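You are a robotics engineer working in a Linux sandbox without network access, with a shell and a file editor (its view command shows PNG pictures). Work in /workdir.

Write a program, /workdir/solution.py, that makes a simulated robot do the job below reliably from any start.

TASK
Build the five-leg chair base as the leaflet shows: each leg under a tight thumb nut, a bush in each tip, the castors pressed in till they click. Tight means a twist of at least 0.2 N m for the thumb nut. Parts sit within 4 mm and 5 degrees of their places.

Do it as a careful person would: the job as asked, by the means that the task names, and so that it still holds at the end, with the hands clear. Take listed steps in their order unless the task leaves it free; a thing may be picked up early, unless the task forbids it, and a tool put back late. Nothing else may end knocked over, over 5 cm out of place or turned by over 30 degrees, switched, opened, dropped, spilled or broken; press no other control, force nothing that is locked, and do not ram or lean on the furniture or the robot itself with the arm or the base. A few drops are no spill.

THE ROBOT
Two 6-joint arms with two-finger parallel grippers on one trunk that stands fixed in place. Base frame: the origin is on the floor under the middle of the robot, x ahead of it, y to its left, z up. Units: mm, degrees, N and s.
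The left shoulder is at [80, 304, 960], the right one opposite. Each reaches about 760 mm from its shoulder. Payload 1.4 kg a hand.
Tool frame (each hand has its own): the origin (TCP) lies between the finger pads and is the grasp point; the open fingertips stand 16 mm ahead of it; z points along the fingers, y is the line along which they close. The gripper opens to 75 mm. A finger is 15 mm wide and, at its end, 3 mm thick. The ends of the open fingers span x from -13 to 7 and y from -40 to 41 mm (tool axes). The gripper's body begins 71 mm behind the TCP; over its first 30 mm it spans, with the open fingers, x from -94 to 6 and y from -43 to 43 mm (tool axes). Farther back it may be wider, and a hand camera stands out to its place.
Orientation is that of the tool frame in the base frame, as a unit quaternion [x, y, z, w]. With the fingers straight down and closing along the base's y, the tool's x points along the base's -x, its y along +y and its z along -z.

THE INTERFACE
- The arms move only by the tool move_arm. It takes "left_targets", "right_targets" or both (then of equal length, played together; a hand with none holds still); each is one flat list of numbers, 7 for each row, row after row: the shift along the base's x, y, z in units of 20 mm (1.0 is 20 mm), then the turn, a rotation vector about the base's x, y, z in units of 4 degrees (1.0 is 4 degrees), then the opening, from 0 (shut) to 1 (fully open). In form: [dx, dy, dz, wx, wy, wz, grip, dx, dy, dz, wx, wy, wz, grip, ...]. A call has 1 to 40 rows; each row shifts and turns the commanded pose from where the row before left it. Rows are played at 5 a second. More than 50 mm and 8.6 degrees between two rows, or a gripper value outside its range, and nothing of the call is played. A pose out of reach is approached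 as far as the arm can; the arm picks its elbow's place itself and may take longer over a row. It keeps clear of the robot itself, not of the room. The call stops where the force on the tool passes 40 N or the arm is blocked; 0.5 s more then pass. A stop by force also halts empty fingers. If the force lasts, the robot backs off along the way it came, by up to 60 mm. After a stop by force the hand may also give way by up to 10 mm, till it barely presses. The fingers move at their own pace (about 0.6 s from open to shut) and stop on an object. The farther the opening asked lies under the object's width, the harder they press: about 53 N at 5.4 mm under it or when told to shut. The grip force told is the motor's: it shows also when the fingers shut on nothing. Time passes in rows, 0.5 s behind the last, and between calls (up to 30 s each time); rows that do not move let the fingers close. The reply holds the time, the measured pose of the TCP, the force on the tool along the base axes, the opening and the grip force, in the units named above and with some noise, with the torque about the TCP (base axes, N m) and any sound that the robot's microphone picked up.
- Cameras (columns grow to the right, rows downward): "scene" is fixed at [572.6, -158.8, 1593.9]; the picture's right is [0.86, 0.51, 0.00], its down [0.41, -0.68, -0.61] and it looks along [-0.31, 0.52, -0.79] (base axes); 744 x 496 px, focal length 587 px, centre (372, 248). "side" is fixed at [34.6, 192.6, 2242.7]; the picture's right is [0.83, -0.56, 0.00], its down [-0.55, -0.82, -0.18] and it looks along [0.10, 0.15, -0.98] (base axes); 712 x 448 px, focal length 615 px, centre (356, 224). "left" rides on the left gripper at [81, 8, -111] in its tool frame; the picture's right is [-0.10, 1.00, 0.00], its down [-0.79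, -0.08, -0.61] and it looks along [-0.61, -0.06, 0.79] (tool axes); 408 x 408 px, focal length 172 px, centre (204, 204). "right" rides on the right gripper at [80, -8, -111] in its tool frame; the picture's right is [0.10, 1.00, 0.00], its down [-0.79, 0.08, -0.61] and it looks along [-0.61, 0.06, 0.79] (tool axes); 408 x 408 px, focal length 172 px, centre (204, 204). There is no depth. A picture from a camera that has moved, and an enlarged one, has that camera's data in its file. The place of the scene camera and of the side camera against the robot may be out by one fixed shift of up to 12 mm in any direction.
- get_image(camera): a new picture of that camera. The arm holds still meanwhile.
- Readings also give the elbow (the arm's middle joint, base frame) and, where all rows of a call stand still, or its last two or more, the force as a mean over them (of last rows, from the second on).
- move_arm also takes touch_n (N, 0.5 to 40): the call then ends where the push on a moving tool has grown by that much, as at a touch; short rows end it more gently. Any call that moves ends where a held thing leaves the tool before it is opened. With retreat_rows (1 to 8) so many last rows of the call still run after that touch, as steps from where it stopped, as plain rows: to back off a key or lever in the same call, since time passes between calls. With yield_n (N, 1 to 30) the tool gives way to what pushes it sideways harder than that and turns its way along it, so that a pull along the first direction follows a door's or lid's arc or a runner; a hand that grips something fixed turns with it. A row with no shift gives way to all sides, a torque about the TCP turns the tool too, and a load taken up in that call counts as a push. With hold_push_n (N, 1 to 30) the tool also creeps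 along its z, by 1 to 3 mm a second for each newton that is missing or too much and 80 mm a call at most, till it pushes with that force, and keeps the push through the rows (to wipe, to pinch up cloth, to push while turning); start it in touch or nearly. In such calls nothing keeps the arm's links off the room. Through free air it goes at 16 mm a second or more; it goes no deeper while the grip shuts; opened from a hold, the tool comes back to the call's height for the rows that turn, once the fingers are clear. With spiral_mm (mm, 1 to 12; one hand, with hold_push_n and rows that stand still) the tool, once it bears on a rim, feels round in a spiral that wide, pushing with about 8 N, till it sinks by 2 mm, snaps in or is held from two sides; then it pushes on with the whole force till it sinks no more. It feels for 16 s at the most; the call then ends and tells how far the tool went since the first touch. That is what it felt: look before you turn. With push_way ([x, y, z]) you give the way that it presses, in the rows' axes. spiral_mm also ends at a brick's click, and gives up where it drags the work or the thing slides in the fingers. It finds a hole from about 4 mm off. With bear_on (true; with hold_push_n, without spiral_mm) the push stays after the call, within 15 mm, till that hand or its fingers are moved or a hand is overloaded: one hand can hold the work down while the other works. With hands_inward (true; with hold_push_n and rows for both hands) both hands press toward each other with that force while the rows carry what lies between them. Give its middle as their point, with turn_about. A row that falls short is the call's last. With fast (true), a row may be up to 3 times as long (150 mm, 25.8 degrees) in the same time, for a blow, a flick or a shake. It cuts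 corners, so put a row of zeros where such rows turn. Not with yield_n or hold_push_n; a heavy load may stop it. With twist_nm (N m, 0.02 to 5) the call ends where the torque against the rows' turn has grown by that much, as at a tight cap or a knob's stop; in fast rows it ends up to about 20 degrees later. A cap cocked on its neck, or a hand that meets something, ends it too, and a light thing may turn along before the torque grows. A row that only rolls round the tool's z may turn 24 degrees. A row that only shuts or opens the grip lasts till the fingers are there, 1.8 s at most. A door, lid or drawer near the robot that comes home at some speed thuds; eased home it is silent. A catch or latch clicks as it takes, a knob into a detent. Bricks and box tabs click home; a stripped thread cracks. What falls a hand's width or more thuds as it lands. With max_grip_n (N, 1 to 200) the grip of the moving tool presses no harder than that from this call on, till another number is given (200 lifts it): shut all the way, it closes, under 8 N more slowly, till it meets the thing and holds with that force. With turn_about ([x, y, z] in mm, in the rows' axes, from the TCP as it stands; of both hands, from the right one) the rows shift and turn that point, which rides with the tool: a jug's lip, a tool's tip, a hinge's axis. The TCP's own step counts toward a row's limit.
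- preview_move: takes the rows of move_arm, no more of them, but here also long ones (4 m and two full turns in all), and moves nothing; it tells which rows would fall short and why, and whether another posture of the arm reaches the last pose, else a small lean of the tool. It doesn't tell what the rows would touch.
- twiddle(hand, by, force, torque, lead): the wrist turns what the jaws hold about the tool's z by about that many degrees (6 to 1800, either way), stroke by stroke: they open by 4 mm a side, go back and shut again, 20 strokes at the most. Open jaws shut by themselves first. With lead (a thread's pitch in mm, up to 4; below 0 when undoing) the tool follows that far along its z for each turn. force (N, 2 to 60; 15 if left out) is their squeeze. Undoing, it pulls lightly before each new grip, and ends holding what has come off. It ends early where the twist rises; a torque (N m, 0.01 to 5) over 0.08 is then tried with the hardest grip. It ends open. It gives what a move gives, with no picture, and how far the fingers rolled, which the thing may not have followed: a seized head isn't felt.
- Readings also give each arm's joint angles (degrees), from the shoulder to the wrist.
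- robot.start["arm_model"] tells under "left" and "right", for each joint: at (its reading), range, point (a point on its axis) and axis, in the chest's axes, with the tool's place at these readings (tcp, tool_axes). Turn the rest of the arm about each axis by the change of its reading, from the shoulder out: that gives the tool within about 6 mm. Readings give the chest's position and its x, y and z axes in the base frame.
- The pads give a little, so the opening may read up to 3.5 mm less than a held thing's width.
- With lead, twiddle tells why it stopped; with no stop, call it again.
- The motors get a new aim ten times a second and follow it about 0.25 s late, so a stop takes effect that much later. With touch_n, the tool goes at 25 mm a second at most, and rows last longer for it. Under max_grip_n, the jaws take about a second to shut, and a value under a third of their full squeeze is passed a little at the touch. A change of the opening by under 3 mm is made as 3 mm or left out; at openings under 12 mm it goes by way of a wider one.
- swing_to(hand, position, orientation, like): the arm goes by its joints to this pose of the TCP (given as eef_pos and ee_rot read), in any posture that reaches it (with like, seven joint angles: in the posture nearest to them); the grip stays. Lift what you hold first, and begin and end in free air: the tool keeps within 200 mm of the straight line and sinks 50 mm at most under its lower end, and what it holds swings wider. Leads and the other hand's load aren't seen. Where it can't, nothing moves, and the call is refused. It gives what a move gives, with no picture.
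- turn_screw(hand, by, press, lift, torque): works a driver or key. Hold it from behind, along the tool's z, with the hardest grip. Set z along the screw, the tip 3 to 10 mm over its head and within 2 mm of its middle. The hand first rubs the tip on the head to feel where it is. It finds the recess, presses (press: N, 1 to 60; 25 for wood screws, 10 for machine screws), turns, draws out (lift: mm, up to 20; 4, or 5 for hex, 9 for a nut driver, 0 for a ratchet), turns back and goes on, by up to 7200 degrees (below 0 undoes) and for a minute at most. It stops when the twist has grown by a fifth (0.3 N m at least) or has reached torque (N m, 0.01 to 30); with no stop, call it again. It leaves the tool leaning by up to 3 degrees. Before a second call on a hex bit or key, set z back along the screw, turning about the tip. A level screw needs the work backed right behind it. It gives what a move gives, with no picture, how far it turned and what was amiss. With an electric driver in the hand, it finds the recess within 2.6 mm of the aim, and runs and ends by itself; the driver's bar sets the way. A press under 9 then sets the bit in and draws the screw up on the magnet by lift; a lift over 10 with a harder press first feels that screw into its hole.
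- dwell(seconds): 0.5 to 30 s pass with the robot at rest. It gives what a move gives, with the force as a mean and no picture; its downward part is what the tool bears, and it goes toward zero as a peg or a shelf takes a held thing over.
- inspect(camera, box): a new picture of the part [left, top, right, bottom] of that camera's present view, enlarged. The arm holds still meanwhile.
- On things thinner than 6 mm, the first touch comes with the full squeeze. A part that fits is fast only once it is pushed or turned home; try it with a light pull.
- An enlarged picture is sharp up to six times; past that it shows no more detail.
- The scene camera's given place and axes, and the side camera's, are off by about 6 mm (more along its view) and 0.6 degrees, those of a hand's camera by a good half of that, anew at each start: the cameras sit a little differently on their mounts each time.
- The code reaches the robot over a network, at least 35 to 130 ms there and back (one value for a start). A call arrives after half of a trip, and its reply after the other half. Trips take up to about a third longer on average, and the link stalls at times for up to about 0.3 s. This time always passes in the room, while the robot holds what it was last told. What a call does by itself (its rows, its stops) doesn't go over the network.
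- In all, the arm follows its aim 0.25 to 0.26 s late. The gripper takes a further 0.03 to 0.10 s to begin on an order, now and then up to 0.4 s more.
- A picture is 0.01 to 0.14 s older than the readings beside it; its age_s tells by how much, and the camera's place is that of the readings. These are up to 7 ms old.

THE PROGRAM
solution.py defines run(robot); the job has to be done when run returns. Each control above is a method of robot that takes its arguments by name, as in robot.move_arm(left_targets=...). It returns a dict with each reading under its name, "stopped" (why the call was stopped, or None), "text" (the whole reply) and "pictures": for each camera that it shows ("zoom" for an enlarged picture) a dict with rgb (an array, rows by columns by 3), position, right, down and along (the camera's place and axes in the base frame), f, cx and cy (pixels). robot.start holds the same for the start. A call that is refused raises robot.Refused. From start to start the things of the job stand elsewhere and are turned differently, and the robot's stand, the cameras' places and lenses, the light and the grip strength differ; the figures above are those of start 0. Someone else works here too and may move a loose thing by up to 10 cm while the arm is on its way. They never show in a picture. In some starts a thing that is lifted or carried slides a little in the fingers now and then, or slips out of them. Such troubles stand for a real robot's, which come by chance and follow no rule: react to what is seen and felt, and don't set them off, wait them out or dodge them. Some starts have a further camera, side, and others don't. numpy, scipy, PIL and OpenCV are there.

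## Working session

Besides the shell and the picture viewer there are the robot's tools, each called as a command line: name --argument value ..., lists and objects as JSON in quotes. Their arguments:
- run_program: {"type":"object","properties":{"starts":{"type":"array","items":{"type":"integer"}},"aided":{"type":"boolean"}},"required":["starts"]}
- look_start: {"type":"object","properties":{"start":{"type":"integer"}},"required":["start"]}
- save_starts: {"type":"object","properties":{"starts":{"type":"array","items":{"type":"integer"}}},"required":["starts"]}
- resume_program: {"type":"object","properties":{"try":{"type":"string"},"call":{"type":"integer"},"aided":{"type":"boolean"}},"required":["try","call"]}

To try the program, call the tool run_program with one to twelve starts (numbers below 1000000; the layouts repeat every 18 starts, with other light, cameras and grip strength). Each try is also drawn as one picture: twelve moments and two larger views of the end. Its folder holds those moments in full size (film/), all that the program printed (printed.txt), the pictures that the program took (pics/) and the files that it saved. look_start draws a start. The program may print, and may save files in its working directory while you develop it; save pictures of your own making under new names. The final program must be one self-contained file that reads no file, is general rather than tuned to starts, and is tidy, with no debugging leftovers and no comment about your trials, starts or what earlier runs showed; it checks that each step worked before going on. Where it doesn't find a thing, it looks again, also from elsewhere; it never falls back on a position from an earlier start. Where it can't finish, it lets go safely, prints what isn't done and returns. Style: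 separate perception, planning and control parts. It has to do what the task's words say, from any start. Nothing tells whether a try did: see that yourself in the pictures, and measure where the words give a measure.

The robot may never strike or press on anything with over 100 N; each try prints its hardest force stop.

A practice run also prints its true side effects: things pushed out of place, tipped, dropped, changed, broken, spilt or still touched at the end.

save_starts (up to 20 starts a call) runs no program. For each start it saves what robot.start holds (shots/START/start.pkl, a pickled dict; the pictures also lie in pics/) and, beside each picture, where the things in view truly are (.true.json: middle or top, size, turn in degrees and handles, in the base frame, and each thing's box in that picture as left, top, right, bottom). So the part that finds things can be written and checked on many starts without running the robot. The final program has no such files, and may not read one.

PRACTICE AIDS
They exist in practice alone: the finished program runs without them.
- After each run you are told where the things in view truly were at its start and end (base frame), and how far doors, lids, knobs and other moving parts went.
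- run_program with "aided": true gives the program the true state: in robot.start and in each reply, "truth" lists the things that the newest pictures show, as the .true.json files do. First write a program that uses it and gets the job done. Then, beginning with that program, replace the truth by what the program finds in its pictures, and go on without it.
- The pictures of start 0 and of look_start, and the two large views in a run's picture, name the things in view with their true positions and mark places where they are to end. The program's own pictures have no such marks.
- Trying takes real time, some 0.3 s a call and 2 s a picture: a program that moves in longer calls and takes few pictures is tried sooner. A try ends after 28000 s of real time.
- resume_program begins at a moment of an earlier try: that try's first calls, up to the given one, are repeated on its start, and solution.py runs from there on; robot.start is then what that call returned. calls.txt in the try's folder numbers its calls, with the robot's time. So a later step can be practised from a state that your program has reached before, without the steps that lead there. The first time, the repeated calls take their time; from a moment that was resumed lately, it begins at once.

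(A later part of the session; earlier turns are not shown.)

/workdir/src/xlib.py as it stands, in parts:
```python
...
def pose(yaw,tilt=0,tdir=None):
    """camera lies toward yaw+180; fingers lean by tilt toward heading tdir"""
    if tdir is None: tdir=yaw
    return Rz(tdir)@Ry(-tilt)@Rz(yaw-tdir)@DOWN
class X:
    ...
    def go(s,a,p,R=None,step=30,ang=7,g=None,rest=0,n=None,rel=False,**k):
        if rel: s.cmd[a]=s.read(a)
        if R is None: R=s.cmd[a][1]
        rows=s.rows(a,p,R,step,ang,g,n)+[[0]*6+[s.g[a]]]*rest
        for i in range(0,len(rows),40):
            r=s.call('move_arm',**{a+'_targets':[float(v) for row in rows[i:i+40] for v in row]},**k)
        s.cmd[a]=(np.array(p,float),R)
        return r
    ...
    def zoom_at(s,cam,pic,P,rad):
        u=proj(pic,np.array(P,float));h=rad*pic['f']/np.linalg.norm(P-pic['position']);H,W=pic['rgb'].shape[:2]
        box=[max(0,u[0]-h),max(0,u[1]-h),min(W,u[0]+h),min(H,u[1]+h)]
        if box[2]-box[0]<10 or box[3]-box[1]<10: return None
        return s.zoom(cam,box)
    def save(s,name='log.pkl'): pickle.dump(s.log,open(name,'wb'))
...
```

```bash
cd /workdir; head -75 runs/005_start4/printed.txt | cut -c1-210; ls runs/005_start4 runs/005_start4/pics | head -30; cat > mont.py <<'E'
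import sys
from PIL import Image
def mont(files,out,cols=3,scale=1):
    I=[Image.open(f).convert('RGB') if isinstance(f,str) else Image.fromarray(f) for f in files]
    I=[i.resize((int(i.width*scale),int(i.height*scale)),Image.LANCZOS) if scale!=1 else i for i in I]
    w=max(i.width for i in I);h=max(i.height for i in I);rows=(len(I)+cols-1)//cols
    W=Image.new('RGB',(w*min(cols,len(I)),h*rows))
    for k,i in enumerate(I): W.paste(i,((k%cols)*w,(k//cols)*h))
    W.save(out)
if __name__=='__main__':
    mont(sys.argv[4:],sys.argv[1],int(sys.argv[2]),float(sys.argv[3]))
E
python3 mont.py v/a.png 4 1 $(ls runs/005_start4/pics/*_left.png runs/005_start4/pics/*zoom.png | sort | tail -20 | head -12)
```

```text
/workdir/runs/005_start4 True
[43.61 15.45 88.14 75.91 90.47 43.15] [43.6 15.4 88.2 75.9 90.5 43.1]
still t1.3 p [266.6  63.6 974.4] err [0.1 0.  0. ] [-0.   -0.11  0.  ] F [0.7, -0.2, -0.7] M [0.0, -0.01, 0.02] w 75.1 0.1 q [43.6 15.4 88.2 75.9 90.5 43.1] None rt0.6
time_s: 1.3
left_eef_pos: [266.6, 63.6, 974.4]
left_ee_rot: [0.004, 1.0, 0.0, 0.007]
left_contact_force: [0.7, -0.2, -0.7]
left_mean force: [0.21, -0.04, 0.1]
left_moment: [0.0, -0.01, 0.02]
left_grip_width: 75.1
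left_finger_force: 0.1
left_joint angles: [43.6, 15.4, 0.0, 88.2, 75.9, 90.5, 43.1]
left_elbow: [125.0, 238.2, 1215.1]
right_eef_pos: [340.7, -200.5, 973.5]
right_ee_rot: [-0.003, 1.0, -0.001, 0.002]
right_contact_force: [0.7, -0.9, -0.2]
right_mean force: [0.17, -0.13, -0.06]
right_moment: [-0.04, 0.0, 0.0]
right_grip_width: 75.1
right_finger_force: 0.1
right_joint angles: [17.2, 14.7, 0.0, 89.5, 75.7, 90.2, 16.9]
right_elbow: [143.1, -274.0, 1215.1]
left joints allow a turn about the tool's z of: [170.0, -70.0]
chest position: [0.2, -0.1, 960.0]
chest axes: [[1.0, 0.0, 0.0], [0.0, 1.0, 0.0], [0.0, 0.0, 1.0]] dict_keys([])
still t2.0 p [266.6  63.6 974.4] err [0.1 0.  0. ] [-0.   -0.11  0.  ] F [0.5, -1.1, -0.5] M [-0.01, 0.03, 0.03] w 75.1 0.1 q [43.6 15.4 88.2 75.9 90.5 43.1] None rt0.4
 t3.8 p [346.1 199.6 935.9] err [-3.9 -0.4  5.9] [ 0.57 -0.57  1.38] F [-2.5, -0.3, 1.1] M [0.06, 0.05, 0.04] w 75.1 0.1 q [17.1 16.3 95.9 67.5 90.8 18.5] None rt0.9
still t4.6 p [347.7 201.  935.2] err [-2.3  1.   5.2] [ 0.46 -0.69  0.34] F [-3.0, -0.1, 1.2] M [0.08, 0.0, 0.05] w 75.1 0.0 q [16.9 16.3 95.9 67.2 90.7 17.2] None rt0.4
still t5.3 p [347.7 201.1 935.1] err [-2.3  1.1  5.1] [ 0.46 -0.69  0.34] F [-3.0, -0.6, 1.5] M [0.08, 0.06, 0.06] w 75.1 0.2 q [16.9 16.3 95.9 67.2 90.6 17.2] None rt0.4
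still t6.1 p [347.7 201.1 935.1] err [-2.3  1.1  5.1] [ 0.46 -0.69  0.34] F [-1.3, 0.0, 0.7] M [0.1, 0.07, 0.05] w 75.1 0.2 q [16.9 16.3 95.9 67.2 90.6 17.2] None rt0.5
(1, 0, 0) t6.9 p [347.6 201.1 934.8] err [-3.4  1.1  4.8] [ 0.46 -0.57  0.34] F [-2.9, 0.9, -0.3] M [0.08, 0.04, 0.05] w 75.1 0.1 q [16.9 16.4 95.9 67.2 90.6 17.2] None rt0.4
(1, 0, 0) t7.6 p [347.3 201.  934.6] err [-4.7  1.   4.6] [ 0.46 -0.46  0.23] F [-5.4, 1.3, -0.4] M [0.05, 0.01, 0.07] w 75.1 0.0 q [16.9 16.5 95.9 67.2 90.6 17.1] None rt0.4
(1, 0, 0) t8.4 p [347.2 201.3 932.9] err [-5.8  1.3  2.9] [ 0.57 -0.23  0.23] F [-5.4, 1.0, -0.6] M [0.12, 0.01, 0.04] w 75.1 0.0 q [16.9 16.8 95.9 67.2 90.6 17. ] None rt0.4
(1, 0, 0) t9.1 p [348.  201.3 931.5] err [-6.   1.3  1.5] [0.69 0.   0.23] F [-7.2, 1.0, -0.9] M [0.1, -0.01, 0.04] w 75.1 0.0 q [16.9 17.2 95.8 67.2 90.6 17. ] None rt0.4
(1, 0, 0) t9.9 p [350.2 200.9 931.9] err [-4.8  0.9  1.9] [ 0.57 -0.23  0.11] F [-7.4, 0.4, -2.4] M [0.07, 0.01, 0.06] w 75.1 0.1 q [16.8 17.5 95.2 67.2 90.6 16.9] None rt0.4
(-1, 0, 0) t10.7 p [350.4 200.7 932. ] err [-3.6  0.7  2. ] [ 0.57 -0.34  0.11] F [-5.8, 1.4, -1.3] M [0.09, 0.02, 0.09] w 75.1 0.1 q [16.8 17.5 95.2 67.2 90.6 16.9] None rt0.4
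(-1, 0, 0) t11.4 p [350.5 200.7 932.1] err [-2.5  0.7  2.1] [ 0.57 -0.34  0.11] F [-2.6, -0.1, -0.6] M [0.1, 0.02, 0.04] w 75.1 0.0 q [16.8 17.5 95.2 67.2 90.6 16.9] None rt0.5
(-1, 0, 0) t12.2 p [350.5 200.6 932.2] err [-1.5  0.6  2.2] [ 0.57 -0.34  0.11] F [-1.4, -0.4, 0.0] M [0.09, 0.02, 0.01] w 75.1 0.1 q [16.8 17.5 95.2 67.2 90.6 16.9] None rt0.4
(-1, 0, 0) t12.9 p [350.5 200.5 932.2] err [-0.5  0.5  2.2] [ 0.57 -0.34  0.11] F [0.4, 1.1, 1.5] M [0.08, 0.04, 0.01] w 75.1 0.0 q [16.9 17.5 95.2 67.2 90.6 17. ] None rt0.4
(-1, 0, 0) t13.7 p [350.5 200.5 932.3] err [0.5 0.5 2.3] [ 0.57 -0.34  0.11] F [2.6, -1.0, 1.3] M [0.06, 0.06, 0.06] w 75.1 0.0 q [16.9 17.5 95.2 67.2 90.6 17. ] None rt0.4
(0, 1, 0) t14.4 p [350.5 200.6 932.3] err [ 0.5 -0.4  2.3] [ 0.57 -0.34  0.11] F [2.9, -1.7, 2.9] M [0.08, 0.04, 0.04] w 75.1 0.1 q [16.8 17.5 95.2 67.2 90.6 16.9] None rt0.4
(0, 1, 0) t15.2 p [350.5 200.8 932.2] err [ 0.5 -1.2  2.2] [ 0.57 -0.34  0.11] F [1.6, -1.5, 1.9] M [0.07, 0.01, 0.01] w 75.1 0.0 q [16.8 17.5 95.2 67.2 90.6 16.9] None rt0.4
(0, 1, 0) t15.9 p [351.  201.8 932.2] err [ 1.  -1.2  2.2] [ 0.57 -0.34  0.11] F [2.6, -2.2, 1.9] M [0.09, 0.0, 0.07] w 75.1 0.1 q [16.6 17.5 95.2 67.2 90.6 16.7] None rt0.4
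(0, 1, 0) t16.7 p [350.7 202.7 931.2] err [ 0.7 -1.3  1.2] [ 0.57 -0.23  0.11] F [3.6, -2.5, 2.7] M [0.08, 0.04, 0.06] w 75.1 0.1 q [16.5 17.5 95.5 67.  90.6 16.6] None rt0.5
(0, 1, 0) t17.5 p [350.8 203.1 931.2] err [ 0.8 -1.9  1.2] [ 0.57 -0.23  0.11] F [2.2, -2.0, 2.3] M [0.11, 0.02, 0.09] w 75.1 0.1 q [16.4 17.5 95.5 67.  90.6 16.5] None rt0.4
(0, -1, 0) t18.2 p [350.8 203.2 931.1] err [ 0.8 -0.8  1.1] [ 0.57 -0.23  0.11] F [1.7, -2.7, 2.3] M [0.08, 0.01, 0.06] w 75.1 0.1 q [16.4 17.5 95.5 67.  90.6 16.5] None rt0.4
(0, -1, 0) t19.0 p [350.7 203.2 931.1] err [0.7 0.2 1.1] [ 0.57 -0.23  0.11] F [3.4, -2.4, 1.6] M [0.06, 0.02, 0.05] w 75.1 0.1 q [16.4 17.5 95.5 67.  90.6 16.5] None rt0.4
(0, -1, 0) t19.7 p [350.7 203.1 931. ] err [0.7 1.1 1. ] [ 0.57 -0.23  0.11] F [2.6, -0.9, 1.6] M [0.05, 0.07, 0.01] w 75.1 0.0 q [16.5 17.5 95.5 67.  90.6 16.5] None rt0.4
(0, -1, 0) t20.5 p [350.3 202.5 931.1] err [0.3 1.5 1.1] [ 0.57 -0.23  0.  ] F [0.6, -0.4, 0.4] M [0.08, 0.02, 0.01] w 75.1 0.0 q [16.6 17.5 95.5 67.  90.6 16.5] None rt0.4
(0, -1, 0) t21.2 p [349.8 201.9 931. ] err [-0.2  1.9  1. ] [ 0.57 -0.23 -0.11] F [0.4, 0.1, 0.5] M [0.09, 0.02, 0.0] w 75.1 0.0 q [16.7 17.5 95.5 67.  90.6 16.6] None rt0.4
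(0, 0, 1) t22.0 p [349.9 202.4 931. ] err [-0.1  2.4  0. ] [ 0.57 -0.23  0.  ] F [0.2, -0.3, -0.1] M [0.06, -0.03, 0.0] w 75.1 0.0 q [16.6 17.5 95.5 67.  90.6 16.6] None rt0.5
(0, 0, 1) t22.8 p [349.6 202.3 931.1] err [-0.4  2.3 -0.9] [ 0.57 -0.11 -0.11] F [-1.3, 0.5, -1.0] M [0.05, -0.04, 0.0] w 75.1 0.1 q [16.6 17.5 95.5 67.1 90.6 16.6] None rt0.4
(0, 0, 1) t23.5 p [349.5 202.2 931.2] err [-0.5  2.2 -1.8] [ 0.57 -0.11 -0.11] F [-1.0, 1.4, -1.4] M [0.05, -0.06, -0.04] w 75.1 0.1 q [16.6 17.5 95.5 67.1 90.6 16.6] None rt0.4
(0, 0, 1) t24.3 p [349.4 202.2 931.3] err [-0.6  2.2 -2.7] [ 0.57 -0.11 -0.11] F [-2.8, 0.9, -1.3] M [0.03, -0.06, -0.04] w 75.1 0.1 q [16.7 17.5 95.5 67.2 90.6 16.6] None rt0.4
(0, 0, 1) t25.0 p [349.7 202.2 931.4] err [-0.3  2.2 -3.6] [ 0.57  0.   -0.11] F [-3.3, 0.7, -1.8] M [0.0, -0.09, -0.04] w 75.1 0.1 q [16.7 17.5 95.5 67.2 90.6 16.6] None rt0.4
(0, 0, -1) t25.8 p [349.7 202.1 931.4] err [-0.3  2.1 -2.6] [ 0.57  0.   -0.11] F [-1.5, 0.1, -1.0] M [0.02, -0.08, -0.04] w 75.1 0.1 q [16.7 17.5 95.4 67.2 90.6 16.6] None rt0.4
(0, 0, -1) t26.6 p [350.  202.  931.4] err [ 0.   2.  -1.6] [ 0.57 -0.11 -0.11] F [-0.1, 0.3, -1.2] M [0.09, -0.08, 0.02] w 75.1 0.0 q [16.7 17.5 95.4 67.2 90.6 16.6] None rt0.4
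(0, 0, -1) t27.3 p [350.  202.  931.3] err [ 0.   2.  -0.7] [ 0.57 -0.11 -0.11] F [-0.5, 0.9, -0.2] M [0.08, -0.01, -0.04] w 75.1 0.2 q [16.7 17.5 95.4 67.2 90.6 16.6] None rt0.5
(0, 0, -1) t28.1 p [350.2 201.9 931.3] err [0.2 1.9 0.3] [ 0.57 -0.11 -0.11] F [-0.1, 0.4, 0.5] M [0.1, 0.01, -0.01] w 75.1 0.0 q [16.7 17.5 95.5 67.1 90.6 16.6] None rt0.4
(0, 0, -1) t28.8 p [349.9 201.8 931.2] err [-0.1  1.8  1.2] [ 0.57 -0.23 -0.11] F [-1.0, -0.9, 0.6] M [0.05, 0.01, -0.06] w 75.1 0.1 q [16.7 17.5 95.5 67.1 90.6 16.6] None rt0.4
ik [14.97 27.24 88.98 63.78 90.   14.97]
 t29.8 p [382.  200.5 903.5] err [-8.   0.5  3.5] [0.8  0.57 0.23] F [-7.0, 1.1, -1.7] M [0.09, 0.07, 0.07] w 75.1 0.1 q [15.4 26.  90.1 64.6 90.6 15.7] None rt0.5
ik [11.91 53.52 51.75 74.73 90.   11.91]
 t31.2 p [493.4 199.4 874.7] err [ 3.4 -0.6  4.7] [ 0.11 -2.29  0.34] F [-9.2, 1.7, -2.6] M [0.01, -0.04, 0.06] w 75.1 0.0 q [12.1 51.4 54.3 72.1 90.6 12.4] None rt0.7
ik [ 7.8  44.98 67.08 67.94 90.   67.8 ]
 t33.7 p [485.3 200.1 860. ] err [ -4.7   0.1 -10. ] [ 0.7   1.99 -2.87] F [10.7, -1.9, 0.9] M [0.05, 0.05, -0.03] w 75.1 0.0 q [ 8.2 47.  65.9 69.1 90.5 65.3] None rt1.2
ik [ 18.51  44.25  68.35  67.39  90.   -71.49]
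 t38.8 p [487.2 204.5 861.3] err [-2.8  4.5 -8.7] [0.81 1.62 2.92] F [11.7, -2.6, 1.0] M [0.09, 0.04, 0.07] w 75.1 0.1 q [ 18.1  46.2  67.2  68.5  90.3 -69. ] None rt2.4
ik [12.88 21.93 99.08 29.01 88.94 -1.84]
 t41.8 p [485.6 197.5 891.9] err [-4.4 -2.5 -8.1] [ 0.78  2.13 -2.86] F [8.1, -2.9, 0.1] M [0.02, 0.09, -0.07] w 75.1 0.0 q [13.2 23.5 98.  30.9 87.9 -4.3] None rt1.4
ik [10.15 42.02 78.8  24.28 87.22 -3.97]
 t43.3 p [582.3 201.3 864. ] err [-7.7  1.3  4. ] [0.35 0.6  0.39] F [-8.4, 0.9, -0.4] M [0.04, 0.14, 0.1] w 75.1 0.0 q [10.3 40.4 80.4 24.9 87.7 -3.6] None rt0.7
ik [ 20.05  10.76 121.16  48.08  90.    20.05]
 t46.0 p [296.5 199.8 857. ] err [ 6.5 -0.2 -3. ] [ 0.11 -0.34 -1.03] F [5.6, -0.5, -0.5] M [-0.01, -0.07, -0.05] w 75.1 0.0 q [ 19.9  12.  120.3  47.3  90.2  18.9] None rt1.3
ik [-9.94 27.7  97.81 54.49 90.   10.06]
runs/005_start4:
calls.txt
film
film.png
log.pkl
pics
printed.txt
solution.py

runs/005_start4/pics:
000_left.json
000_left.png
000_right.json
000_right.png
000_scene.json
000_scene.png
000_side.json
000_side.png
004_left.json
004_left.png
044_left.json
044_left.png
045_zoom.json
045_zoom.png
047_left.json
047_left.png
048_zoom.json
048_zoom.png
051_left.json
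051_left.png
```

View /workdir/v/a.png

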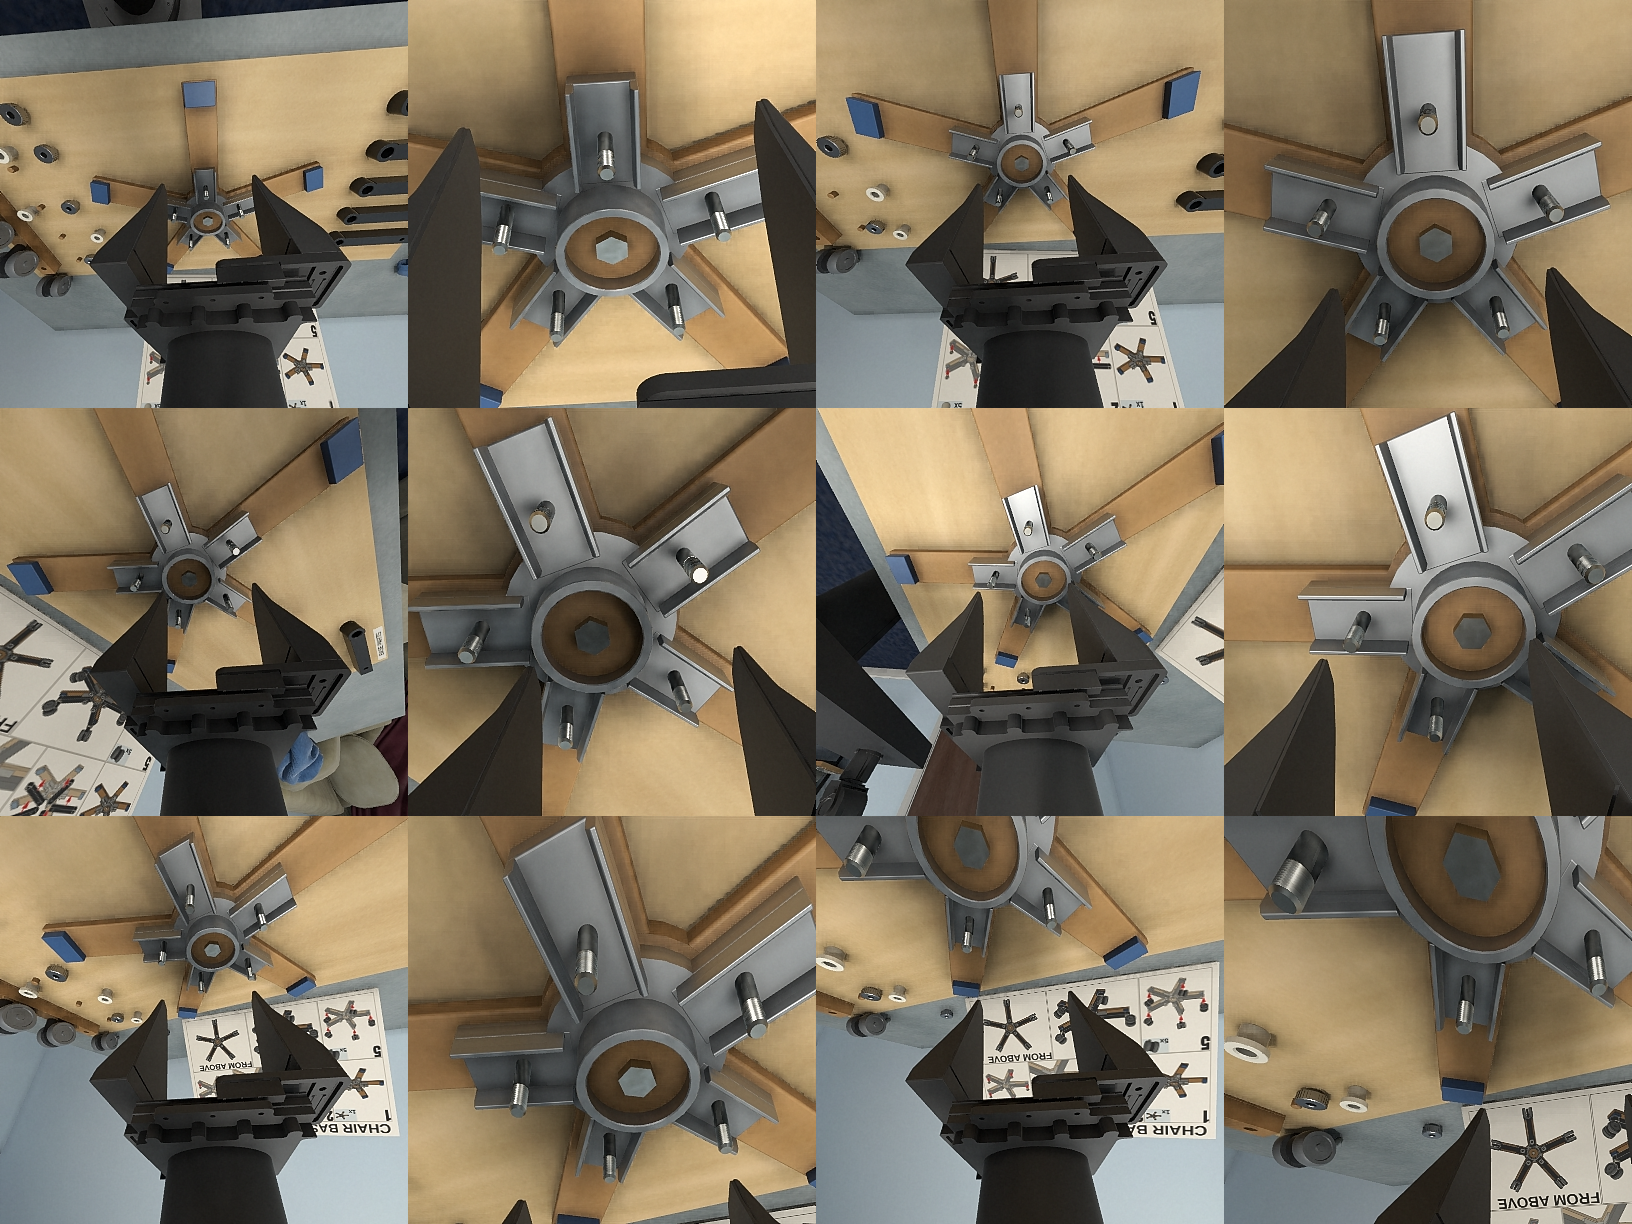

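```bash
cd /workdir; cat > exp2.py <<'E'
def run(robot):
    x=X(robot);T=robot.start['truth']
    C=lambda n:[np.array(t['centre']) for t in T if t['name']==n]
    hub=C('base hub')[0]
    x.go('left',[200,520,1050],pose(40),step=45);x.go('right',[200,-520,1050],pose(-40),step=45)
    for cam in ('scene','side'):
        pic=x.pic(cam)
        for P,r in [(hub,75),(hub,200),(C('base leg')[2],130),(C('castor bush')[0],60),(C('braked castor')[0],50),(C('braked castor')[1],50),(C('castor bush')[3],60),(hub+[0,-330,0],190)]:
            x.zoom_at(cam,pic,P,r)
    x.save()
E
cat src/xlib.py exp2.py > solution.py
```

```text
(no output)
```

run_program --starts '[3,16,11]' --aided true

```text
start 3: the program ran to its end; ended at 4 s after 20 calls; force stops 0; side effects: none; picture: runs/006_start3/film.png
truly, at the start (base frame, mm): base hub middle [490.0, 200.0, 779.0], turned -90.0 degrees; base leg middle [345.0, 544.0, 760.0], turned -90.0 degrees; castor bush middle [325.0, -110.0, 760.0], turned -90.0 degrees; base leg middle [409.0, 544.0, 760.0], turned -90.0 degrees; castor bush middle [401.0, -110.0, 760.0], turned -90.0 degrees; base leg middle [473.0, 544.0, 760.0], turned -90.0 degrees; castor bush middle [465.0, -94.0, 760.0], turned 167.0 degrees; base leg middle [537.0, 544.0, 760.0], turned -90.0 degrees; castor bush middle [672.0, -89.0, 760.0], turned 146.0 degrees; base leg middle [601.0, 544.0, 760.0], turned -90.0 degrees; castor bush middle [756.0, -71.0, 751.0], turned -50.0 degrees; thumb nut middle [345.0, -52.0, 757.0], turned 162.0 degrees; braked castor middle [364.0, -258.0, 765.0], turned 160.0 degrees; thumb nut middle [403.0, -30.0, 757.0], turned 166.0 degrees; braked castor middle [416.0, -180.0, 788.0], turned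 0.0 degrees; thumb nut middle [477.0, -50.0, 757.0], turned -90.0 degrees
truly, at the end (base frame, mm): base hub middle [490.0, 200.0, 779.0], turned -90.0 degrees; base leg middle [345.0, 544.0, 760.0], turned -90.0 degrees; castor bush middle [325.0, -110.0, 760.0], turned -90.0 degrees; base leg middle [409.0, 544.0, 760.0], turned -90.0 degrees; castor bush middle [401.0, -110.0, 760.0], turned -90.0 degrees; base leg middle [473.0, 544.0, 760.0], turned -90.0 degrees; castor bush middle [465.0, -94.0, 760.0], turned 167.0 degrees; base leg middle [537.0, 544.0, 760.0], turned -90.0 degrees; castor bush middle [672.0, -89.0, 760.0], turned 146.0 degrees; base leg middle [601.0, 544.0, 760.0], turned -90.0 degrees; castor bush middle [756.0, -71.0, 751.0], turned -50.0 degrees; thumb nut middle [345.0, -52.0, 757.0], turned 162.0 degrees; braked castor middle [364.0, -258.0, 765.0], turned 160.0 degrees; thumb nut middle [403.0, -30.0, 757.0], turned 166.0 degrees; braked castor middle [416.0, -180.0, 788.0], turned 0.0 degrees; thumb nut middle [477.0, -50.0, 757.0], turned -90.0 degrees

start 16: the program ran to its end; ended at 7 s after 20 calls; force stops 0; side effects: none; picture: runs/006_start16/film.png
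truly, at the start (base frame, mm): base hub middle [540.0, 150.0, 779.0], turned -90.0 degrees; base leg middle [395.0, 494.0, 760.0], turned -90.0 degrees; castor bush middle [375.0, -160.0, 760.0], turned -90.0 degrees; base leg middle [468.0, 473.0, 760.0], turned 95.0 degrees; castor bush middle [429.0, -142.0, 760.0], turned 43.0 degrees; base leg middle [523.0, 494.0, 760.0], turned -90.0 degrees; castor bush middle [530.0, -186.0, 760.0], turned 94.0 degrees; base leg middle [587.0, 494.0, 760.0], turned -90.0 degrees; castor bush middle [694.0, -83.0, 760.0], turned 91.0 degrees; base leg middle [651.0, 494.0, 760.0], turned -90.0 degrees; castor bush middle [653.0, -129.0, 760.0], turned 178.0 degrees; thumb nut middle [375.0, -100.0, 757.0], turned -90.0 degrees; braked castor middle [499.0, -370.0, 762.0], turned -131.0 degrees; thumb nut middle [437.0, -80.0, 757.0], turned 22.0 degrees; braked castor middle [466.0, -230.0, 788.0], turned 0.0 degrees; thumb nut middle [517.0, -95.0, 757.0], turned -58.0 degrees
truly, at the end (base frame, mm): base hub middle [540.0, 150.0, 779.0], turned -90.0 degrees; base leg middle [395.0, 494.0, 760.0], turned -90.0 degrees; castor bush middle [375.0, -160.0, 760.0], turned -90.0 degrees; base leg middle [468.0, 473.0, 760.0], turned 95.0 degrees; castor bush middle [429.0, -142.0, 760.0], turned 43.0 degrees; base leg middle [523.0, 494.0, 760.0], turned -90.0 degrees; castor bush middle [530.0, -186.0, 760.0], turned 94.0 degrees; base leg middle [587.0, 494.0, 760.0], turned -90.0 degrees; castor bush middle [694.0, -83.0, 760.0], turned 91.0 degrees; base leg middle [651.0, 494.0, 760.0], turned -90.0 degrees; castor bush middle [653.0, -129.0, 760.0], turned 178.0 degrees; thumb nut middle [375.0, -100.0, 757.0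], turned -90.0 degrees; braked castor middle [499.0, -370.0, 762.0], turned -131.0 degrees; thumb nut middle [437.0, -80.0, 757.0], turned 22.0 degrees; braked castor middle [466.0, -230.0, 788.0], turned 0.0 degrees; thumb nut middle [517.0, -95.0, 757.0], turned -58.0 degrees

start 11: the program ran to its end; ended at 8 s after 20 calls; force stops 0; side effects: none; picture: runs/006_start11/film.png
truly, at the start (base frame, mm): base hub middle [490.0, 200.0, 779.0], turned -90.0 degrees; base leg middle [345.0, 544.0, 760.0], turned -90.0 degrees; castor bush middle [348.0, -97.0, 760.0], turned 116.0 degrees; base leg middle [409.0, 544.0, 760.0], turned -90.0 degrees; castor bush middle [403.0, -135.0, 760.0], turned -108.0 degrees; base leg middle [473.0, 544.0, 760.0], turned -90.0 degrees; castor bush middle [447.0, -70.0, 760.0], turned 148.0 degrees; base leg middle [537.0, 544.0, 760.0], turned -90.0 degrees; castor bush middle [726.0, -153.0, 751.0], turned -33.0 degrees; base leg middle [601.0, 544.0, 760.0], turned -90.0 degrees; castor bush middle [598.0, -117.0, 760.0], turned -166.0 degrees; thumb nut middle [331.0, -26.0, 757.0], turned 165.0 degrees; braked castor middle [605.0, -286.0, 768.0], turned 170.0 degrees; thumb nut middle [401.0, -50.0, 757.0], turned -90.0 degrees; braked castor middle [416.0, -180.0, 788.0], turned 0.0 degrees; thumb nut middle [496.0, -56.0, 757.0], turned -114.0 degrees
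truly, at the end (base frame, mm): base hub middle [490.0, 200.0, 779.0], turned -90.0 degrees; base leg middle [345.0, 544.0, 760.0], turned -90.0 degrees; castor bush middle [348.0, -97.0, 760.0], turned 116.0 degrees; base leg middle [409.0, 544.0, 760.0], turned -90.0 degrees; castor bush middle [403.0, -135.0, 760.0], turned -108.0 degrees; base leg middle [473.0, 544.0, 760.0], turned -90.0 degrees; castor bush middle [447.0, -70.0, 760.0], turned 148.0 degrees; base leg middle [537.0, 544.0, 760.0], turned -90.0 degrees; castor bush middle [726.0, -153.0, 751.0], turned -33.0 degrees; base leg middle [601.0, 544.0, 760.0], turned -90.0 degrees; castor bush middle [598.0, -117.0, 760.0], turned -166.0 degrees; thumb nut middle [331.0, -26.0, 757.0], turned 165.0 degrees; braked castor middle [605.0, -286.0, 768.0], turned 170.0 degrees; thumb nut middle [401.0, -50.0, 757.0], turned -90.0 degrees; braked castor middle [416.0, -180.0, 788.0], turned 0.0 degrees; thumb nut middle [496.0, -56.0, 757.0], turned -114.0 degrees
```

```bash
cd /workdir; ls runs
```

```text
002_start3
003_start4
005_start4
006_start11
006_start16
006_start3
```

```bash
cd /workdir; python3 mont.py v/a.png 2 1 runs/006_start16/pics/00[4789]_zoom.png runs/006_start16/pics/01[78]_zoom.png;  python3 mont.py v/b.png 2 1 runs/006_start11/pics/00[48]_zoom.png runs/006_start11/pics/01[3678]_zoom.png
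```

```text
(no output)
```

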